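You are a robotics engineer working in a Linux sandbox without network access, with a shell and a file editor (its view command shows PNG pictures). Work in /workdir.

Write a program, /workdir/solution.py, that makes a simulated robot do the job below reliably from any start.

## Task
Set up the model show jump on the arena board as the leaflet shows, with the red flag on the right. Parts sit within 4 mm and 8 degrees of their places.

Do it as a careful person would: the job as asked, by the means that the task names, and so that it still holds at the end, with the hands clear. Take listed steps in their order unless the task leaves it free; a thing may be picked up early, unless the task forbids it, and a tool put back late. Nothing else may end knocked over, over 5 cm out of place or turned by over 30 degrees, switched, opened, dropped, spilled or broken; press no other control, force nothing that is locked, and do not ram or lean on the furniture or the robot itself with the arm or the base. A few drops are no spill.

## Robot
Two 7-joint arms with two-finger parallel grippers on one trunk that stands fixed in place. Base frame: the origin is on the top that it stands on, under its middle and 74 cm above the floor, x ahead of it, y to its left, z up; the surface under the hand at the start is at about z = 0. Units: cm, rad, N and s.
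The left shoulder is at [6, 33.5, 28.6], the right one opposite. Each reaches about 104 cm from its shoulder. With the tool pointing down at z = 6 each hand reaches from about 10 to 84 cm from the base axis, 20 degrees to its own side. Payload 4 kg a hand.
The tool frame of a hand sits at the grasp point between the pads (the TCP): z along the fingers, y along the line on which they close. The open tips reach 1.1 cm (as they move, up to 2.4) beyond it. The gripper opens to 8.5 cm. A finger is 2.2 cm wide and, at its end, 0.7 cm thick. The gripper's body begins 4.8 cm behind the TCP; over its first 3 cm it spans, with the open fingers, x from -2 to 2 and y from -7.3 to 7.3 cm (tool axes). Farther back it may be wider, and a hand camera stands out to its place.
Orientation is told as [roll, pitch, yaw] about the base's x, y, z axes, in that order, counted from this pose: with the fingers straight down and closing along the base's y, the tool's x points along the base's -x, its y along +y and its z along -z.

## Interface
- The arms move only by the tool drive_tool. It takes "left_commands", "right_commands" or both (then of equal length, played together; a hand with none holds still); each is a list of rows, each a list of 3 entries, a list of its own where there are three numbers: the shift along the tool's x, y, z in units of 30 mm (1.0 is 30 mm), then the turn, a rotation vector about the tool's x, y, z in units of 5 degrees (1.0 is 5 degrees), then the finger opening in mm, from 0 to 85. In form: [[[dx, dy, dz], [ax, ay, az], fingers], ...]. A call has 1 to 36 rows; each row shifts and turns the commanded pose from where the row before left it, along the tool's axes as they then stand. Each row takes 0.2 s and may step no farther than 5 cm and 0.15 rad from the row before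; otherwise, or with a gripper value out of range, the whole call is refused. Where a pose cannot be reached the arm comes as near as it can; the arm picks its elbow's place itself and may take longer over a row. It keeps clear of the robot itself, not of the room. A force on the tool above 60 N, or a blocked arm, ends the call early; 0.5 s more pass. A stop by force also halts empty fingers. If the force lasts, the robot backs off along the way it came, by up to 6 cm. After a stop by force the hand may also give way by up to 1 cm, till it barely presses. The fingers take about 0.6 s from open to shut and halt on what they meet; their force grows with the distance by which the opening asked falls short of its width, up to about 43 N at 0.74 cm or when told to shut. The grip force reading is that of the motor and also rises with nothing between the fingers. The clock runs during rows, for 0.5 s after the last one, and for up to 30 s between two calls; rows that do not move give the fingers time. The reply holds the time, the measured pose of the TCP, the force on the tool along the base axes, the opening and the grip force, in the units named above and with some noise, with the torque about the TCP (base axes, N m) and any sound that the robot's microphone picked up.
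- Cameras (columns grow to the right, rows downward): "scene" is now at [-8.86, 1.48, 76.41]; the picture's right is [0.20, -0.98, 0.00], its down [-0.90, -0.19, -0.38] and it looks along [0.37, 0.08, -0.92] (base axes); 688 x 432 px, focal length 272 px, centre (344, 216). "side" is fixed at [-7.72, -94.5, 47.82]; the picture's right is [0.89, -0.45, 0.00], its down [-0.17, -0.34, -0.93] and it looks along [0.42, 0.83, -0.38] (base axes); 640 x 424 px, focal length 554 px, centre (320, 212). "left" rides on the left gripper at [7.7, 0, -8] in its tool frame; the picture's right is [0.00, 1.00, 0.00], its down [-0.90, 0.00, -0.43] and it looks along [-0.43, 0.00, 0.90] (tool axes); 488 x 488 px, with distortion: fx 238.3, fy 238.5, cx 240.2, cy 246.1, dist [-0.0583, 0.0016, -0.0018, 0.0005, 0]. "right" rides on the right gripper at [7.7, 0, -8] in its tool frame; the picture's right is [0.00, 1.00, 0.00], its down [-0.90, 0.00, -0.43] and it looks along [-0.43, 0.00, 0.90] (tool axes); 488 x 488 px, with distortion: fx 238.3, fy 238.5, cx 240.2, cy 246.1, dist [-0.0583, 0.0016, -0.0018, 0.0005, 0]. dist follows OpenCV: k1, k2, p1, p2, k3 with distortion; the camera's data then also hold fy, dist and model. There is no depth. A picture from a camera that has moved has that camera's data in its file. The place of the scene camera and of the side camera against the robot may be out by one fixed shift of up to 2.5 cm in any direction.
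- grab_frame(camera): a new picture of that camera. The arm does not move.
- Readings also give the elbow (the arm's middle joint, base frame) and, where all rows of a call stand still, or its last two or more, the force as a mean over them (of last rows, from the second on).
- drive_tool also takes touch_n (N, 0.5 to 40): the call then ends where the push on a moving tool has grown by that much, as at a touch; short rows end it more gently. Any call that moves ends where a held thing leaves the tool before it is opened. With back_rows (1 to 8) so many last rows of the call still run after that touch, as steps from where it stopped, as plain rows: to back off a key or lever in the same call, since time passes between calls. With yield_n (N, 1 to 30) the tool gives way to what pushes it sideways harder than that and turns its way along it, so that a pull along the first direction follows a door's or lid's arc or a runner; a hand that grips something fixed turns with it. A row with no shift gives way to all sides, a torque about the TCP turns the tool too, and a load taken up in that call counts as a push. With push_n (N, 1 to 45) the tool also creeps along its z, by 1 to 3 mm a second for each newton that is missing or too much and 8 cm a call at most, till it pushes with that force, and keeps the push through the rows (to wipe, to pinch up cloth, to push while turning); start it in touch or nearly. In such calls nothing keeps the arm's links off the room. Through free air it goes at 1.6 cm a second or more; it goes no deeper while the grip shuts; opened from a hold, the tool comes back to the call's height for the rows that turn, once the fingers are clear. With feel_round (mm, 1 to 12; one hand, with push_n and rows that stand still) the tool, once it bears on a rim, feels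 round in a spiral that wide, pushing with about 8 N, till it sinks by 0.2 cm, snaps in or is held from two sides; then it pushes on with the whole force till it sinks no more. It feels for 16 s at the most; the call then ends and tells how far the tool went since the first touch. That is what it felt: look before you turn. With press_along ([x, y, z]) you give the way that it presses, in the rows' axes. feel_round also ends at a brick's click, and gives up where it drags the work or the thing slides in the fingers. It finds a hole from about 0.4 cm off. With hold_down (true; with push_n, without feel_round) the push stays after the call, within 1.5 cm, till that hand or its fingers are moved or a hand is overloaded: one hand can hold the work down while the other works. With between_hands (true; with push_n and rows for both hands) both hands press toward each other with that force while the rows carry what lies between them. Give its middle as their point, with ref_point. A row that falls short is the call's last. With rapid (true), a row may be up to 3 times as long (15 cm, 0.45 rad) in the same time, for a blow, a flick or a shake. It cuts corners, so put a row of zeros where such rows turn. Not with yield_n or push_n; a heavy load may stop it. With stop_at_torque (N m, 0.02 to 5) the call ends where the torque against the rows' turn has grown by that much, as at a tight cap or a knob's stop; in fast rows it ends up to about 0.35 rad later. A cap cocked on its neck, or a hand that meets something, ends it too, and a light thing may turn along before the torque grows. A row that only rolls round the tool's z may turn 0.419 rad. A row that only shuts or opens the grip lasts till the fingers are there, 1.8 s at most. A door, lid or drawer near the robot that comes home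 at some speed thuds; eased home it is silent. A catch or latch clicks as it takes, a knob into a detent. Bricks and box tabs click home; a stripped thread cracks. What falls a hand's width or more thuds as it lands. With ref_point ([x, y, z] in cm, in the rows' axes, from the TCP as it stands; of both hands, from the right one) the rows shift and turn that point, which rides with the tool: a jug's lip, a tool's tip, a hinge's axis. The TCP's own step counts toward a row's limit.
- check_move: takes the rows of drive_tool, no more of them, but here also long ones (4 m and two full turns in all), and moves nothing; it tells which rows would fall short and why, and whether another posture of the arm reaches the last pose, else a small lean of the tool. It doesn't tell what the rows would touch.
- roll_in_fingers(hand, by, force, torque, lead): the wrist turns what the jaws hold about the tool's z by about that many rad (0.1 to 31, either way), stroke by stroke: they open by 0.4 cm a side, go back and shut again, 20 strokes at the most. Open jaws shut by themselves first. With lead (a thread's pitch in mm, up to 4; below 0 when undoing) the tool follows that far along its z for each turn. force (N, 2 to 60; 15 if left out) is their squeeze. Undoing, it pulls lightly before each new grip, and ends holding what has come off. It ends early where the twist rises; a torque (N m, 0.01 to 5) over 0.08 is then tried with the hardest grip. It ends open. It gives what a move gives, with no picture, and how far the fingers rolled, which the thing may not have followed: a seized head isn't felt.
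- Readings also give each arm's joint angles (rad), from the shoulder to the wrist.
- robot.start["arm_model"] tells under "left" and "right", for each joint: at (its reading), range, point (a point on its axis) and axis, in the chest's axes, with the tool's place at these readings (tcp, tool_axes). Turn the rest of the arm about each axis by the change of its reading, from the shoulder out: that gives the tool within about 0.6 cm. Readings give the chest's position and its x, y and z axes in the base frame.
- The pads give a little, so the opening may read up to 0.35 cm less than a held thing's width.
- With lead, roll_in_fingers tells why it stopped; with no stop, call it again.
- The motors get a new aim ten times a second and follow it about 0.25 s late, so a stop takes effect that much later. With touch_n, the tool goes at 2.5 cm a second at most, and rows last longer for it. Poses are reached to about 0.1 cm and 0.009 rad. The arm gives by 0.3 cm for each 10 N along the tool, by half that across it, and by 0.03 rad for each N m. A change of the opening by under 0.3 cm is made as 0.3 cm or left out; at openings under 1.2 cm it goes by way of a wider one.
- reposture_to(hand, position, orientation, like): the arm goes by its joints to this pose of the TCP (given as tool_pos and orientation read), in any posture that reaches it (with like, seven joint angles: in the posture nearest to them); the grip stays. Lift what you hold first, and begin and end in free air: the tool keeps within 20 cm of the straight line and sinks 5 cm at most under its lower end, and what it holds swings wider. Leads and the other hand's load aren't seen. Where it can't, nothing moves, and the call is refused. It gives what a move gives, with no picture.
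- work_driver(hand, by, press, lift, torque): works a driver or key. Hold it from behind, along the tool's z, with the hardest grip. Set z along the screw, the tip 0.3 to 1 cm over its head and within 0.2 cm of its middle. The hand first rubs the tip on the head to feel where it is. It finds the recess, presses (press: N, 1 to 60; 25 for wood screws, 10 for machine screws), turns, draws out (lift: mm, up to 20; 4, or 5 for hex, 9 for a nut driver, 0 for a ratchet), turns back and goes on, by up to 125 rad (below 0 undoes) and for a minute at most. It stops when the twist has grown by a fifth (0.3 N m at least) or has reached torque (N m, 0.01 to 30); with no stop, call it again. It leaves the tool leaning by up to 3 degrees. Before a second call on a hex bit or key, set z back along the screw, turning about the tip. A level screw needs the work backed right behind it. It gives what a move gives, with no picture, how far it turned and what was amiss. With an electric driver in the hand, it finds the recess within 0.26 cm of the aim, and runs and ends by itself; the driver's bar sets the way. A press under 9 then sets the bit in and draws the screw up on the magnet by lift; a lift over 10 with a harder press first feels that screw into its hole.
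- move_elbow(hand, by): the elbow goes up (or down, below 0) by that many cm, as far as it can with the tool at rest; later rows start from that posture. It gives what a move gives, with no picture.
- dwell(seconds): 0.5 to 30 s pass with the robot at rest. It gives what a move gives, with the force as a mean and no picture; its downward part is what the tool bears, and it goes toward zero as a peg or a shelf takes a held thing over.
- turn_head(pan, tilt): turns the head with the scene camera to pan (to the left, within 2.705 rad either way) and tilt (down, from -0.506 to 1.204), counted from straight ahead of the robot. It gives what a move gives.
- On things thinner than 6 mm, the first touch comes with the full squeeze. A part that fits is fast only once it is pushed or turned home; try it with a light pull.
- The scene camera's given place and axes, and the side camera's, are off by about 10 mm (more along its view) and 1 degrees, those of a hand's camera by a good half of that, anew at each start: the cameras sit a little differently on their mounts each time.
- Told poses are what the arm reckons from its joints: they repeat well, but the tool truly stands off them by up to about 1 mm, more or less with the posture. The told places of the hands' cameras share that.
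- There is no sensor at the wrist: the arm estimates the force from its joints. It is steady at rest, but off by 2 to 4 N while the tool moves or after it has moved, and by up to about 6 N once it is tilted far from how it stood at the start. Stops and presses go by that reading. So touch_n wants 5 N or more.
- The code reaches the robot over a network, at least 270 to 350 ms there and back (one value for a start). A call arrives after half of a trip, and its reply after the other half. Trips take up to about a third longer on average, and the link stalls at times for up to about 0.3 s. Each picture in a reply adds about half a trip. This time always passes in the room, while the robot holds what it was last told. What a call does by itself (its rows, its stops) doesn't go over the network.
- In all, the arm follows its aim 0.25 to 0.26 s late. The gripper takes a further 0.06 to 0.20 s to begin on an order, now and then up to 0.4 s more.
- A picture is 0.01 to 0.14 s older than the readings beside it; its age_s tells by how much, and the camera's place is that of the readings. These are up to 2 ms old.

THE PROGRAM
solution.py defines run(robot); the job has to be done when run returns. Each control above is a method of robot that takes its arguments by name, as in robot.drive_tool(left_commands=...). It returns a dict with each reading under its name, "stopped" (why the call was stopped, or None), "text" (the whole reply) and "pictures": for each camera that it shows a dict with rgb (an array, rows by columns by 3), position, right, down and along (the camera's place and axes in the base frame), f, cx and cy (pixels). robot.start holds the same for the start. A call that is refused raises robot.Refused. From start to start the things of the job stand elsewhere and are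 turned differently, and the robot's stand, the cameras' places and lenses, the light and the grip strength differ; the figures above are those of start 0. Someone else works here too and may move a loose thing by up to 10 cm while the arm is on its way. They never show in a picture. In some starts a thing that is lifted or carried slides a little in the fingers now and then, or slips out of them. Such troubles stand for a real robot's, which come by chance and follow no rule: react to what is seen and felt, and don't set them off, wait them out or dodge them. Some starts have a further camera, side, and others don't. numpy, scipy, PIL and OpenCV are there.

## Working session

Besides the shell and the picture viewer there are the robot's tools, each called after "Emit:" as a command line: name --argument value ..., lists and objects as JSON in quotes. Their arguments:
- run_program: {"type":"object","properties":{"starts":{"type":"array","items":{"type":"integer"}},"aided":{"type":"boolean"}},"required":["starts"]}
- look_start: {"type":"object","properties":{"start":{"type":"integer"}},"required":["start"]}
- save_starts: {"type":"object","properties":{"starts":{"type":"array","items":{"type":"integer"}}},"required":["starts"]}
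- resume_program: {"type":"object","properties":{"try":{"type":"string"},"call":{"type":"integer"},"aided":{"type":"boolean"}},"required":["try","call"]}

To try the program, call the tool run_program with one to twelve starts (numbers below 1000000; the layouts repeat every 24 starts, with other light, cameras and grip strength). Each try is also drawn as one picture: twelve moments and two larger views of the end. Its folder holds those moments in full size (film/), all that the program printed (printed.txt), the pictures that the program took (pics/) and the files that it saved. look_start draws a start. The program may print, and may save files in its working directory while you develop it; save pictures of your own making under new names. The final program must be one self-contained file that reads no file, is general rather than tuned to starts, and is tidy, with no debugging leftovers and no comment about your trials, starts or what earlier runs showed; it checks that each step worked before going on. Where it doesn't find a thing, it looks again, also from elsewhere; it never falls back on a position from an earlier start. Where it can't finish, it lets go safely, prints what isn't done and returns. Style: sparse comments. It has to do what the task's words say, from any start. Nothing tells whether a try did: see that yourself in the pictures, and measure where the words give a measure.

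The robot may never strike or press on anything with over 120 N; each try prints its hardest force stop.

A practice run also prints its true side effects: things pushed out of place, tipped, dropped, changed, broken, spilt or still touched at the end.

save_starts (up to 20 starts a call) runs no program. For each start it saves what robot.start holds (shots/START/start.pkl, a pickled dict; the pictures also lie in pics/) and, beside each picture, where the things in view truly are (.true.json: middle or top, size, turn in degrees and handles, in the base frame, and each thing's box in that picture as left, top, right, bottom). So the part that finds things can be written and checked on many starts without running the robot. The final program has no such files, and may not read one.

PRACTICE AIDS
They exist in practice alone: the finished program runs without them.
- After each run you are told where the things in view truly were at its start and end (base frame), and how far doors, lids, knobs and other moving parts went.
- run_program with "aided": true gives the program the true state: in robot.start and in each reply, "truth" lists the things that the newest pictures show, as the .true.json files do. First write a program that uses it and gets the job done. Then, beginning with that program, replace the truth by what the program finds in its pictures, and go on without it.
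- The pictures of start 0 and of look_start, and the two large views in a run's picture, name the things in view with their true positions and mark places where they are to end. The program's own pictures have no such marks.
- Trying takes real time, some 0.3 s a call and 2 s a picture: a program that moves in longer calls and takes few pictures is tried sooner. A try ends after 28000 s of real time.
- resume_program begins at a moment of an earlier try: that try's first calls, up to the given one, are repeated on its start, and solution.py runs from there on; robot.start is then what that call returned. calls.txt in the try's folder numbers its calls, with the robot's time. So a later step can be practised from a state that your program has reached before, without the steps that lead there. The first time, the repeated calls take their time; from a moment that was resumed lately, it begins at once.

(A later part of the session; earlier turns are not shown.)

```bash
cd /workdir && grep -n "Trying" runs/018_start26/log.txt; awk -F/ '$1>60 && $1<125' runs/018_start26/log.txt | sed 's/q \[[^]]*\]//; s/err \[[^]]*\]//' | cut -c1-230 | grep -A42 -B8 "Trying"
```

```text
176:93/277s Trying again: the planter slipped out of the fingers.
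88/265s     drive r <module>>take 3 [ 27.77 -29.58  11.28] y21.9 t11.8  0.28 w 7.49 F [0.7, -0.9, 1.1]   
89/269s     drive r take>move 19 [ 26.15 -30.2    2.86] y21.9 t11.8  0.28 w 7.49 F [1.2, 0.1, 1.9]   
90/271s     drive r take>set_fingers 3 [ 26.15 -30.19   2.87] y21.9 t11.8  0.19 w 5.98 F [1.7, 0.2, 2.3]   
91/271s PIC 36 right <module>>take>study
91/271s grip fit 0.83 moved [-0.05  0.   -0.03] [ 0.  -0.2 -0.1]
91/271s likeness 248 (0.0s)
92/274s     drive r <module>>take 8 [ 26.97 -29.93   8.85] y21.9 t11.8  0.14 w 5.98 F [1.8, -0.2, -1.8]   
93/277s     drive r fit_in>travel 36 [ 30.74 -25.91  21.05] y46.2 t9.6  176.50 w 5.0 F [1.8, -0.7, 0.6]  TOUCH right joints allow a turn about the tool's z of: [3.491, -2.618] | heard: thud | stopped in row 9 (right hand): the hel
93/277s Trying again: the planter slipped out of the fingers.
94/279s     drive r look_from>travel 6 [ 32.3  -18.74  24.03] y71.7 t0.1  0.22 w 8.47 F [-1.0, -1.0, -0.1]   
95/279s PIC 37 right search>look_at>look_from
95/279s observe ('lack', [], [('cup', '[26.16 -4.37 -0.09] y19.8 t0.0', 0.18, 1.0), ('cup', '[13.66  1.96 -0.09] y-35.9 t0.0', 0.25, 1.0), ('cup', '[14.39 -7.12  0.  ] y-10.0 t0.0', 0.23, 1.0), ('white flag', '[ 27.46 -17.53  -0.0
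95/279s choose ('planter', '[ 31.13 -26.18  -0.24] y-35.4 t0.3', 'right', 'w', 6.0, '[ 31.12 -26.18   2.44] y54.6 t0.2', 'the left planter', 'cost 1.7') (0.1s)
96/283s     drive r approach>travel 4 [ 31.07 -26.2   10.92] y54.5 t0.4  0.32 w 7.49 F [1.1, 1.1, 0.7]   
97/283s PIC 38 right _run_code><module>>approach
97/283s observe ('lack', [], [('cup', '[26.14 -4.34 -0.08] y20.3 t0.1', 0.28, 0.94), ('white flag', '[ 27.43 -17.46  -0.05] y-178.8 t0.0', 0.11, 1.0), ('planter', '[ 31.15 -26.08  -0.11] y-35.4 t0.6', 0.11, 0.7)]) (0.5s)
97/283s choose ('planter', '[ 31.15 -26.08  -0.11] y-35.4 t0.6', 'right', 'w', 6.0, '[ 31.15 -26.1    2.57] y54.6 t0.1', 'the left planter', 'cost 0.9') (0.1s)
98/285s     drive r <module>>take 3 [ 31.17 -26.14  11.01] y54.6 t0.2  0.25 w 7.49 F [0.2, 0.1, -1.0]   
99/290s     drive r take>move 19 [ 31.2  -26.14   2.53] y54.6 t0.2  0.25 w 7.49 F [1.9, -1.4, 0.9]   
100/292s     drive r take>set_fingers 3 [ 31.17 -26.16   2.52] y54.6 t0.2  0.17 w 5.98 F [1.8, -1.5, 1.1]   
101/292s PIC 39 right <module>>take>study
101/292s grip fit 0.79 moved [-0.03 -0.02 -0.01] [ 0.   0.1 -0. ]
101/292s likeness 251 (0.0s)
102/294s     drive r <module>>take 8 [ 31.17 -26.14   8.52] y54.6 t0.2  0.12 w 5.98 F [1.9, -1.1, -2.2]   
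103/302s     drive r fit_in>travel 32 [22.51 23.29  7.46] y49.3 t0.8  0.29 w 5.98 F [-0.1, -0.6, 1.1]   
104/302s PIC 40 right <module>>fit_in>sight_slot
104/302s see_load ('score 0.86', 'moved', [-0.05, 0.01, 0.1], [-0.0, 0.1, 0.0]) (0.2s)
104/302s see_board [29.87 24.18 -0.04] y-40.4 t0.1 (0.1s)
104/302s sight_slot ('[22.55 23.28  3.99] y49.6 t1.1', 'off', [-0.04, 0.03, 3.47]) (0.3s)
105/304s     drive r fit_in>poise 5 [22.5  23.21  5.31] y49.8 t0.9  0.29 w 5.98 F [0.0, -2.1, 0.5]   
106/304s PIC 41 right fit_in>poise>sight_slot
106/304s see_load ('score 0.85', 'moved', [0.04, 0.01, -0.06], [0.1, 0.3, -0.0]) (0.2s)
106/304s see_board [29.87 24.17 -0.02] y-40.4 t0.1 (0.1s)
106/304s sight_slot ('[22.53 23.27  3.95] y49.6 t1.5', 'off', [-0.03, -0.03, 1.36]) (0.3s)
107/309s     drive r fit_in>lower 17 [22.5  23.33  4.35] y49.8 t0.9  0.20 w 5.98 F [1.5, -0.3, 0.8]  TOUCH 
108/309s PIC 42 right <module>>fit_in>sight_slot
108/309s see_load ('score 0.86', 'moved', [0.01, -0.01, -0.0], [0.0, 0.2, 0.0]) (0.2s)
108/309s see_board [29.9 24.2 -0. ] y-40.4 t0.1 (0.1s)
108/309s sight_slot ('[22.57 23.28  3.96] y49.6 t1.6', 'off', [-0.05, 0.07, 0.39]) (0.3s)
108/309s standing_off above 0.41 beside 0.09 (0.0s)
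109/311s     drive r fit_in>poise 5 [22.62 23.26  5.37] y49.8 t1.5  0.22 w 5.98 F [1.6, 0.7, -0.2]   
110/311s PIC 43 right fit_in>poise>sight_slot
110/311s see_load ('score 0.84', 'moved', [-0.02, 0.01, 0.03], [0.0, 0.0, 0.0]) (0.2s)
110/311s see_board [29.89 24.18 -0.01] y-40.3 t0.2 (0.1s)
110/311s sight_slot ('[22.56 23.29  3.99] y49.7 t1.6', 'off', [0.06, -0.02, 1.38]) (0.3s)
111/315s     drive r fit_in>lower 17 [22.53 23.27  4.37] y49.8 t1.5  0.15 w 5.98 F [0.5, -1.6, 0.5]  TOUCH 
112/315s PIC 44 right <module>>fit_in>sight_slot
112/315s see_load ('score 0.85', 'moved', [0.01, -0.02, -0.01], [-0.0, 0.1, 0.0]) (0.2s)
112/315s see_board [29.87 24.19 -0.02] y-40.4 t0.1 (0.1s)
112/315s sight_slot ('[22.55 23.29  3.96] y49.7 t1.7', 'off', [-0.02, -0.01, 0.41]) (0.3s)
112/315s standing_off above 0.42 beside 0.02 (0.0s)
```

```bash
cd /workdir && ls && wc -l src/*.py
```

```text
__pycache__
build.sh
c1.py
c2.py
c3.py
devlib.py
dims.py
e1.py
e2.py
ed.py
fake.py
fk.sh
h1.py
h2.py
h3.py
h4.py
h5.py
h6.py
h7.py
h8.py
m1.py
m2.py
m3.py
mounts16.pkl
pics
r1.py
r2.py
r3.py
reg.py
runs
samples.pkl
shots
sm.py
snaplib.py
solution.py
src
src_010
src_011
src_012
start0
startmounts.pkl
t1.py
t10.py
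t11.py
t12.py
t2.py
t3.py
t4.py
t5.py
t6.py
t7.py
t8.py
t9.py
t_follow.py
t_kin.py
t_lay.py
t_spot.py
tools_list.py
truthlib.py
v
v24.py
v6.py
v8.py
v8b.py
   173 src/10_geom.py
   120 src/20_arm.py
   218 src/30_fit.py
   151 src/40_kinds.py
   330 src/50_spot.py
   189 src/60_motion.py
   105 src/70_plan.py
   262 src/80_world.py
   539 src/90_job.py
    77 src/dev_hook.py
    52 src/explore2.py
    62 src/explore_base.py
    33 src/x_small.py
     1 src/x_survey.py
  2312 total
```

```bash
cd /workdir && cat src/10_geom.py src/20_arm.py src/30_fit.py
```

```text
"""Builds the model show jump on the arena board, in the leaflet's order. Units: cm, rad, N."""
import itertools
from types import SimpleNamespace

import cv2
import numpy as np
from scipy.optimize import least_squares
from scipy.spatial.transform import Rotation

X, Y, Z = np.eye(3)
DOWN = np.diag([-1.0, 1.0, -1.0])
HANDS = ('left', 'right')
rad = np.radians


class Trouble(Exception):
    """A step didn't work; the caller may look again and retry."""


class Unfound(Exception):
    """A part is nowhere to be seen."""


# ---------------------------------------------------------------- geometry

def pose(p=(0, 0, 0), R=np.eye(3)):
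    T = np.eye(4)
    T[:3, :3], T[:3, 3] = R, p
    return T


def spin(vector):
    return Rotation.from_rotvec(vector).as_matrix()


def flat(x, y, z=0.0, yaw=0.0):
    return pose((x, y, z), spin(Z * yaw))


def inv(T):
    return pose(-T[:3, :3].T @ T[:3, 3], T[:3, :3].T)


def shifted(T, by):
    return pose(T[:3, 3] + by, T[:3, :3])


def place(T, points):
    return np.asarray(points, float) @ T[:3, :3].T + T[:3, 3]


def rotvec(R):
    return Rotation.from_matrix(R).as_rotvec()


def angle(A, B):
    return np.linalg.norm(rotvec(A[:3, :3].T @ B[:3, :3]))


def apart(A, B):
    return np.linalg.norm(A[:3, 3] - B[:3, 3])


def heading(T):
    return np.arctan2(T[1, 0], T[0, 0])


def unit(v):
    return v / np.maximum(np.linalg.norm(v, axis=-1, keepdims=True), 1e-12)


def between(A, B, t):
    turn = rotvec(A[:3, :3].T @ B[:3, :3])
    return pose(A[:3, 3] + t * (B[:3, 3] - A[:3, 3]), A[:3, :3] @ spin(turn * t))


CORNERS = np.array(list(itertools.product((-1.0, 1.0), repeat=3)))


class Solid:
    """A union of boxes, each with a centre, axes and half sizes."""

    def __init__(self, c, R, h):
        self.c, self.R, self.h = c, R, h

    def __add__(self, other):
        return join([self, other])

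    def at(self, T):
        return Solid(place(T, self.c), T[:3, :3] @ self.R, self.h)

    def grown(self, by):
        return Solid(self.c, self.R, self.h + by)

    def first(self):
        return Solid(self.c[:1], self.R[:1], self.h[:1])

    def corners(self):
        return self.c[:, None] + np.einsum('kij,knj->kni', self.R, CORNERS * self.h[:, None])

    def local(self, points):
        return np.einsum('nki,kij->nkj', points[:, None] - self.c, self.R)

    def holds(self, points):
        return (np.abs(self.local(points)) <= self.h).all(2).any(1)

    def distance(self, points):
        return np.linalg.norm(np.maximum(np.abs(self.local(points)) - self.h, 0), axis=2).min(1)

    def crossings(self, eye, points):
        """For the line from the eye to each point: the shares of it at which it enters each slab and leaves each box."""
        start = self.local(eye[None])
        way = self.local(points) - start
        way[np.abs(way) < 1e-9] = 1e-9
        a, b = (-self.h - start) / way, (self.h - start) / way
        return np.minimum(a, b), np.maximum(a, b).min(2)

    def hides(self, eye, points, slack=0.04):
        """Whether the sight line from the eye to each point passes through a box."""
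        enter, leave = self.crossings(eye, points)
        depth = np.minimum(leave, 1) - np.maximum(enter.max(2), 0)
        return (depth * np.linalg.norm(points - eye, axis=1)[:, None] > slack).any(1)

    def cast(self, eye, ways):
        """For rays from the eye: whether each hits, where, and the normal there."""
        enter, leave = self.crossings(eye, eye + ways)
        depth = np.where(enter.max(2) < leave, enter.max(2), 1e6)
        rays, first = np.arange(len(ways)), depth.argmin(1)
        depth = depth[rays, first]
        return depth < 1e6, eye + depth[:, None] * ways, self.R[first, :, enter[rays, first].argmax(1)]

    def gap(self, other, far=6.0):
        """A lower bound on the distance to another solid; below 0 where they overlap."""
        d = other.c - self.c[:, None]
        reach = np.linalg.norm(self.h, axis=1)[:, None] + np.linalg.norm(other.h, axis=1)
        i, j = np.nonzero(np.linalg.norm(d, axis=2) < reach + far)
        if not len(i):
            return far
        A, B = self.R[i].transpose(0, 2, 1), other.R[j].transpose(0, 2, 1)
        axes = np.concatenate([A, B, np.cross(A[:, :, None], B[:, None]).reshape(-1, 9, 3)], 1)
        axes = unit(axes)
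        gaps = (np.abs(axes @ d[i, j][..., None]) - np.abs(axes @ self.R[i]) @ self.h[i][..., None]
                - np.abs(axes @ other.R[j]) @ other.h[j][..., None])[..., 0]
        gaps[np.linalg.norm(axes, axis=2) < 0.5] = -np.inf
        return min(far, gaps.max(1).min())


def join(solids):
    return Solid(*(np.concatenate([getattr(s, key) for s in solids]) for key in 'cRh'))


def box(x, y, z):
    """A box from its spans; a single number is a width about 0."""
    spans = np.array([(-s / 2, s / 2) if np.isscalar(s) else sorted(s) for s in (x, y, z)], float)
    return Solid(spans.mean(1)[None], np.eye(3)[None], np.ptp(spans, axis=1)[None] / 2)


def beam(a, b, width, depth=None, side=X):
    a, b = np.asarray(a, float), np.asarray(b, float)
    z = unit(b - a)
    y = np.cross(z, side)
    y = unit(y if np.linalg.norm(y) > 1e-3 else np.cross(z, Y))
    return box(width, depth or width, np.linalg.norm(b - a)).at(
        pose((a + b) / 2, np.column_stack([np.cross(y, z), y, z])))


def drum(radius, z, x=0.0, y=0.0):
    return join([box(2 * radius, 0.83 * radius, z).at(flat(x, y, 0, k * np.pi / 4)) for k in range(4)])


def rod(a, b, radius):
    along = beam(a, b, 1)
    return drum(radius, 2 * along.h[0, 2] + 1.6 * radius).at(pose(along.c[0], along.R[0]))


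# ---------------------------------------------------------------- the robot's shape and reach

def tip_reach(opening):
    """How far the finger tips stand beyond the TCP at an opening."""
    return np.sqrt(5.715 ** 2 - (opening / 2 - 0.59) ** 2) - 3.30


def finger_solid(opening):
    tip, inner, boxes = tip_reach(opening), opening / 2, []
    for s in (1, -1):
        boxes += [box(2.2, (s * inner, s * (inner + 0.7)), (tip - 3.75, tip)),
                  box(2.0, (s * (inner + 0.6), s * (inner + 1.35)), (tip - 4.2, tip - 0.4)),
                  box(2.9, (s * (inner + 0.05), s * (inner + 3.0)), (tip - 5.6, tip - 3.9)),
                  beam((0, s * (inner + 2.5), tip - 4.5),
                       (0, s * (5.5 + 0.13 * opening), -6.8 - 0.2 * opening), 3.2, 1.6),
                  beam((0, s * (inner + 0.7), tip - 5.2), (0, s * 1.3, -8.6), 3.9, 1.3)]
    return join(boxes)


PALM = box(4.0, 5.0, (-6.5, -4.8)) + box(4.2, 11.0, (-9.6, -6.3))
HAND_BODY = join([PALM, drum(3.8, (-22.0, -8.8)), box((-5.7, -3.0), 3.4, (-11.9, -8.1)),
                  box((3.5, 6.8), 1.8, (-12.7, -10.0)), box((6.3, 10.0), 3.0, (-11.7, -7.9)),
                  box((3.0, 8.3), 9.6, (-16.8, -14.3))])
TRUNK = join([drum(5.1, (0, 5.5)), drum(3.8, (5.5, 9.5)), box((-7, 7.6), 5.2, (9.0, 11.7)),
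              drum(3.8, (9.0, 13.0), x=-8.0), beam((0, 0, 11), (-16.2, 0, 78), 3.4, 4.4)])
LINK_RADII = np.array([5.2, 5.0, 4.1])


def hand_solid(opening):
    return finger_solid(opening) + HAND_BODY


def turns(axis, angles):
    return Rotation.from_rotvec(np.outer(angles, axis)).as_matrix()


class Kinematics:
    """One arm's joints, from the model that the robot gives."""

    def __init__(self, model, chest):
        self.at, self.range = np.array(model['at']), np.array(model['range'])
        self.points = place(chest, model['point'])
        self.axes = unit(np.array(model['axis']) @ chest[:3, :3].T)
        axes = Rotation.from_matrix(np.array(model['tool_axes']).T).as_matrix()
        self.tool = chest @ pose(model['tcp'], axes)
        tool, points, axes = (a[0] for a in self.chain(np.zeros((1, 7))))
        self.signs = np.sign(axes[np.arange(7), [2, 1, 2, 1, 2, 1, 2]])
        self.shoulder = np.append(points[0, :2], points[1, 2])
        self.lengths = np.diff(np.append(points[[1, 3, 5], 2], tool[2, 3]))
        self.upright = tool[:3, :3]
        self.base = drum(4.9, (0, 34.0), *self.shoulder[:2])

    def chain(self, q):
        """Tool poses, joint points and joint axes for rows of joint angles."""
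        R, p = np.tile(np.eye(3), (len(q), 1, 1)), np.zeros((len(q), 3))
        points, axes = [], []
        for i in range(7):
            points.append(R @ self.points[i] + p)
            axes.append(R @ self.axes[i])
            R = R @ turns(self.axes[i], q[:, i] - self.at[i])
            p = points[i] - R @ self.points[i]
        T = np.tile(np.eye(4), (len(q), 1, 1))
        T[:, :3, :3], T[:, :3, 3] = R @ self.tool[:3, :3], R @ self.tool[:3, 3] + p
        return T, np.stack(points, 1), np.stack(axes, 1)

    def solve(self, T, swing):
        """Elbow-up joint angles for tool poses, the third joint at swing; and the room to the limits."""
        T = np.reshape(T, (-1, 4, 4))
        swing = np.broadcast_to(swing, len(T)) * self.signs[2]
        upper, fore, hand = self.lengths
        w = T[:, :3, 3] - hand * T[:, :3, 2] - self.shoulder
        bend = np.arccos(np.clip(((w * w).sum(1) - upper ** 2 - fore ** 2) / (2 * upper * fore), -0.95, 0.999))
        vx, vy = fore * np.sin(bend) * np.cos(swing), fore * np.sin(bend) * np.sin(swing)
        out = np.sqrt(np.maximum(w[:, 0] ** 2 + w[:, 1] ** 2 - vy ** 2, 1.0))
        pitch = np.arctan2(out, w[:, 2]) - np.arctan2(vx, upper + fore * np.cos(bend))
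        yaw = np.arctan2(w[:, 1], w[:, 0]) - np.arctan2(vy, out)
        R = turns(Z, yaw) @ turns(Y, pitch) @ turns(Z, swing) @ turns(Y, bend)
        W = R.transpose(0, 2, 1) @ T[:, :3, :3] @ self.upright.T
        q = self.signs * np.column_stack([yaw, pitch, swing, bend, np.arctan2(W[:, 1, 2], W[:, 0, 2]),
                                          np.arccos(np.clip(W[:, 2, 2], -1, 1)),
                                          np.arctan2(W[:, 2, 1], -W[:, 2, 0])])
        for _ in range(6):
            q, miss = self.approach(q, T, [0, 1, 3, 4, 5, 6])
        q = (q + np.pi) % (2 * np.pi) - np.pi
        return q, np.where(miss < 0.1, self.room(q), -1.0)

    def approach(self, q, T, free):
        """One step of the free joints toward the poses, by the least motion; and the miss before it."""
        now, points, axes = self.chain(q)
        miss = np.hstack([T[:, :3, 3] - now[:, :3, 3], 30 * rotvec(T[:, :3, :3] @ now[:, :3, :3].transpose(0, 2, 1))])
        J = np.concatenate([np.cross(axes, now[:, None, :3, 3] - points), 30 * axes], 2)[:, free]
        step = np.zeros_like(q)
        step[:, free] = np.linalg.solve(J @ J.transpose(0, 2, 1) + 0.1 * np.eye(len(free)), J @ miss[..., None])[..., 0]
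        return q + np.clip(step, -0.3, 0.3), np.linalg.norm(miss, axis=1)

    def follow(self, q, poses):
        """The joint angles with which the arm tracks a row of poses."""
        rows = [q[None]]
        for T in poses:
            q = rows[-1]
            for _ in range(3):
                q, _ = self.approach(q, T[None], list(range(7)))
            rows.append(q)
        return np.vstack(rows)[1:]

    def room(self, q):
        room = np.minimum(q - self.range[:, 0], self.range[:, 1] - q)
        room[:, 3] = np.minimum(2.5 * (self.range[3, 1] - q[:, 3]), q[:, 3] - 0.25)
        return room.min(1)

    def bones(self, q):
        """For rows of joint angles: the shoulder, the elbow, the wrist and the hand's flange."""
        tool, points, _ = self.chain(q)
        return np.concatenate([points[:, [1, 3, 5]], (tool[:, :3, 3] - 21 * tool[:, :3, 2])[:, None]], 1)

    def links(self, q):
        ends = self.bones(q[None])[0]
        return join([rod(a, b, radius) for a, b, radius in zip(ends, ends[1:], LINK_RADII)])


# ---------------------------------------------------------------- pictures and edge fitting

def nudge(x):
    return pose(x[:3], spin(x[3:6]))


class View:
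    """A picture with its camera: told is the pose as given, T the pose as calibrated."""

    def __init__(self, picture, mount=np.eye(4)):
        axes = np.column_stack([picture[key] for key in ('right', 'down', 'along')])
        self.told = pose(picture['position'], Rotation.from_matrix(axes).as_matrix())
        self.T = self.told @ mount
        self.f = np.array([picture['f'], picture.get('fy', picture['f'])], float)
        self.centre = np.array([picture['cx'], picture['cy']], float)
        self.dist = np.array(picture.get('dist', np.zeros(5)), float)
        self.rgb = np.ascontiguousarray(picture['rgb'][..., :3], dtype=np.float32)
        self.size = np.array(self.rgb.shape[1::-1])
        self.tone = cv2.GaussianBlur(self.rgb, (0, 0), 0.6)
        self.robot = None

    @property
    def eye(self):
        return self.T[:3, 3]

    def pixels(self, p):
        """Pixels of points given in the camera's frame."""
        k1, k2, p1, p2, k3 = self.dist
        depth = np.maximum(p[..., 2], 0.1 * np.hypot(p[..., 0], p[..., 1]) + 1e-3)
        x, y = p[..., 0] / depth, p[..., 1] / depth
        r = np.minimum(x * x + y * y, 3.0)
        scale = 1 + r * (k1 + r * (k2 + r * k3))
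        return np.stack([x * scale + 2 * p1 * x * y + p2 * (r + 2 * x * x),
                         y * scale + p1 * (r + 2 * y * y) + 2 * p2 * x * y], -1) * self.f + self.centre

    def project(self, points):
        return self.pixels(place(inv(self.T), points))

    def inside(self, uv, border=2):
        return ((uv > border) & (uv < self.size - 1 - border)).all(-1)

    def rays(self, uv):
        K = np.array([[self.f[0], 0, self.centre[0]], [0, self.f[1], self.centre[1]], [0, 0, 1]])
        xy = cv2.undistortPoints(np.reshape(uv, (-1, 1, 2)).astype(float), K, self.dist)[:, 0]
        return np.column_stack([xy, np.ones(len(xy))]) @ self.T[:3, :3].T

    def on_level(self, uv, z):
        """Where the sight lines of pixels meet the level z."""
        way = self.rays(uv)
        return self.eye + way * (z - self.eye[2]) / np.minimum(way[:, 2:], -1e-3)

    def sample(self, image, uv):
        uv = np.asarray(uv, np.float32)
        grid = uv.reshape(len(uv), -1, 2)
        out = cv2.remap(image, grid[..., 0], grid[..., 1], cv2.INTER_LINEAR, borderMode=cv2.BORDER_REPLICATE)
        return out.reshape(uv.shape[:-1] + image.shape[2:])

    def contrast(self):
        """The tone's slope at each pixel, as the entries xx, xy and yy of a tensor whose trace nears 1 on edges."""
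        dx, dy = (cv2.Sobel(self.tone, cv2.CV_32F, *order) / 8 for order in ((1, 0), (0, 1)))
        J = np.dstack([(a * b).sum(2) for a, b in ((dx, dx), (dx, dy), (dy, dy))])
        return J / (J[..., :1] + J[..., 2:] + 0.3 * (self.tone.mean(2, keepdims=True) + 15))


def outline(x, y, z):
    """The four sides of a level rectangle."""
    c = box(x, y, (z, z)).corners()[0, [0, 2, 6, 4]]
    return np.stack([c, np.roll(c, -1, 0)], 1)


def box_lines(solid):
    pairs = [(i, i + k) for i in range(8) for k in (1, 2, 4) if not i & k]
    return solid.corners()[:, pairs].reshape(-1, 2, 3)


class Shape:
    """What a thing looks like: its solid, points on its creases and paint lines, and round rods."""

    def __init__(self, solid, step, creased=None, lines=(), rods=()):
        self.solid, self.step, self.rods = solid, step, rods
        p, t = self.spread(box_lines(solid if creased is None else creased))
        side = unit(np.cross(t, np.where(np.abs(t[:, 2:]) > 0.9, X, Z)))
        other = np.cross(t, side)
        filled = sum(solid.holds(p + 0.02 * (a * side + b * other)).astype(int)
                     for a in (1, -1) for b in (1, -1))
        p, t = p[filled % 2 == 1], t[filled % 2 == 1]
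        if len(lines):
            p, t = (np.vstack(both) for both in zip((p, t), self.spread(np.array(lines, float))))
        self.points, self.tangents = p, t

    def spread(self, lines):
        p, t = [np.zeros((0, 3))], [np.zeros((0, 3))]
        for a, b in lines:
            length = np.linalg.norm(b - a)
            n = max(1, int(length / self.step))
            p.append(a + np.outer((np.arange(n) + 1) / (n + 1), b - a))
            t.append(np.tile((b - a) / length, (n, 1)))
        return np.vstack(p), np.vstack(t)

    def edges(self, eye):
        """Edge points and their directions that show from an eye in the thing's own frame."""
        lines = []
        for a, b, radius in self.rods:
            a, b = np.array(a, float), np.array(b, float)
            side = radius * unit(np.cross(b - a, eye - a))
            lines += [(a + side, b + side), (a - side, b - side)]
        p, t = self.spread(lines)
        p, t = np.vstack([self.points, p]), np.vstack([self.tangents, t])
        shows = ~self.solid.hides(eye, p)
        return p[shows], t[shows]


class Edges:
    """Points on edges with their directions, on a solid that may hide them."""

    def __init__(self, solid, points, tangents):
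        self.solid, self.points, self.tangents = solid, points, tangents

    def edges(self, eye):
        shows = ~self.solid.hides(eye, self.points)
        return self.points[shows], self.tangents[shows]


def thinned(shares):
    """An even choice of entries, each with its share."""
    return np.arange(len(shares)) * 0.618 % 1 < shares


def shown_edges(view, shape, M, blocks):
    """Edge points of a shape at M in the camera's frame, with their pixels and normals."""
    p, t = shape.edges(inv(M)[:3, 3])
    seen = place(M, p)
    uv = view.pixels(seen)
    along = view.pixels(place(M, p + 0.05 * t)) - uv
    keep = view.inside(uv, 4) & (seen[:, 2] > 2)
    keep &= np.linalg.norm(along, axis=1) * seen[:, 2] > 0.01 * view.f[0]
    if blocks is not None and keep.any():
        keep[keep] = ~blocks.hides(np.zeros(3), seen[keep])
    return p[keep], uv[keep], unit(along[keep])[:, ::-1] * [1, -1]


def edges_across(view, uv, normal, reach):
    """How far along each pixel's normal the picture's edge lies, within about reach pixels, and its strength."""
    if not len(uv):
        return np.zeros(0), np.zeros(0)
    along = normal[:, ::-1] * [1, -1]
    steps = np.arange(-2 * np.ceil(reach) - 4, 2 * np.ceil(reach) + 5) / 2
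    line = uv[:, None] + steps[:, None] * normal[:, None]
    profile = sum(view.sample(view.tone, line + k * along[:, None]) for k in (-1.2, 0, 1.2)) / 3
    slope = np.linalg.norm(profile[:, 2:] - profile[:, :-2], axis=2)
    slope *= 10 / np.sqrt(profile.mean((1, 2)) + 15)[:, None]
    before, here, after, steps = slope[:, :-2], slope[:, 1:-1], slope[:, 2:], steps[2:-2]
    merit = np.sqrt(here) * ((here >= before) & (here > after)) * np.exp(-(steps / reach) ** 2)
    rows, best = np.arange(len(uv)), merit.argmax(1)
    a, b, c = before[rows, best], here[rows, best], after[rows, best]
    off = steps[best] + np.clip(0.25 * (a - c) / np.minimum(a - 2 * b + c, -1e-6), -0.5, 0.5)
    return off, np.where(merit[rows, best] > 0, b, 0)


def match_edges(view, shape, M, blocks, reach):
    """The picture's edge across each of a shape's edge points; weak or crowded ones weigh less."""
    p, uv, normal = shown_edges(view, shape, M, blocks)
    off, strength = edges_across(view, uv, normal, reach)
    weight = np.clip((strength - 4) / 14, 0, 1)
    if reach < 3:
        d = uv[None] - uv[:, None]
        across, along = (np.abs((d * way[:, None]).sum(2)) for way in (normal, normal[:, ::-1] * [1, -1]))
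        crowd = (along < 4) & (across > 0.3) & (across < 2.8) & (np.abs(normal @ normal.T) > 0.9)
        weight = weight * np.where(crowd.any(1) & isinstance(shape, Shape), 0.15, 1)
    return SimpleNamespace(p=p, uv=uv + off[:, None] * normal, normal=normal, weight=weight, off=off, strength=strength)


def sweep(view, shape, T, blocks, pivot, shifts, axis, most):
    """T after the shift and the turn, in a pivot's frame, that lay most of a shape's edges on the picture's."""
    points, _, normal = shown_edges(view, shape, inv(view.T) @ T, blocks.at(inv(view.T)))
    if not len(points):
        return T
    points, contrast = place(inv(pivot) @ T, points), view.contrast()
    products = np.column_stack([normal[:, 0] ** 2, 2 * normal.prod(1), normal[:, 1] ** 2])
    step = 0.12 / max(np.linalg.norm(np.cross(points, axis), axis=1).max(), 3)
    options = []
    for turn in step * np.arange(-int(most / step), int(most / step) + 1):
        uv = view.pixels(place(inv(view.T) @ pivot, shifts[:, None] + points @ spin(axis * turn).T).astype('f'))
        far = np.linalg.norm(shifts, axis=1) + 5 * abs(turn)
        merits = (view.sample(contrast, uv) * products).sum(2).mean(1) - 0.03 * far - 0.04 * np.minimum(far / 0.3, 1)
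        options.append((merits.max(), pose(shifts[merits.argmax()], spin(axis * turn))))
    return pivot @ max(options, key=lambda option: option[0])[1] @ inv(pivot) @ T


def fit_edges(sights, poses, sigma, reaches):
    """Fits parameters x, with spread sigma about 0, so that the shapes' edges meet the pictures'.

    Each sight is (view, shape, blocking solid or None); poses(x) gives each one's pose in its camera.
    """
    sigma = np.asarray(sigma, float)
    sights = [(v, s, None if b is None else b.at(inv(v.T))) for v, s, b in sights]
    x, H = np.zeros(len(sigma)), np.eye(len(sigma))
    for reach in reaches:
        found = [match_edges(v, s, M, b, reach) for (v, s, b), M in zip(sights, poses(x * sigma))]
        weight = np.concatenate([m.weight for m in found])

        def miss(x):
            return np.concatenate([((v.pixels(place(M, m.p)) - m.uv) * m.normal).sum(1)
                                   for (v, _, _), M, m in zip(sights, poses(x * sigma), found)])

        r = miss(x)
        J = np.column_stack([(miss(x + 1e-4 * e) - r) / 1e-4 for e in np.eye(len(x))])
        step = np.zeros(len(x))
        for _ in range(5):
            w = weight / (1 + ((r + J @ step) / (0.3 * reach)) ** 2) ** 2 / max(1, reach / 2)
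            H = J.T @ (w[:, None] * J) + np.eye(len(x))
            step = -np.linalg.solve(H, J.T @ (w * r) + x)
        x += step
    hits = [(np.abs(m.off) < 0.9) * np.clip((m.strength - 4) / 6, 0, 1) for m in found]
    return SimpleNamespace(x=x * sigma, spread=np.sqrt(np.diag(np.linalg.inv(H))) * sigma, found=found,
                           count=[len(h) for h in hits], score=[h.sum() / max(len(h), 8) for h in hits])
```

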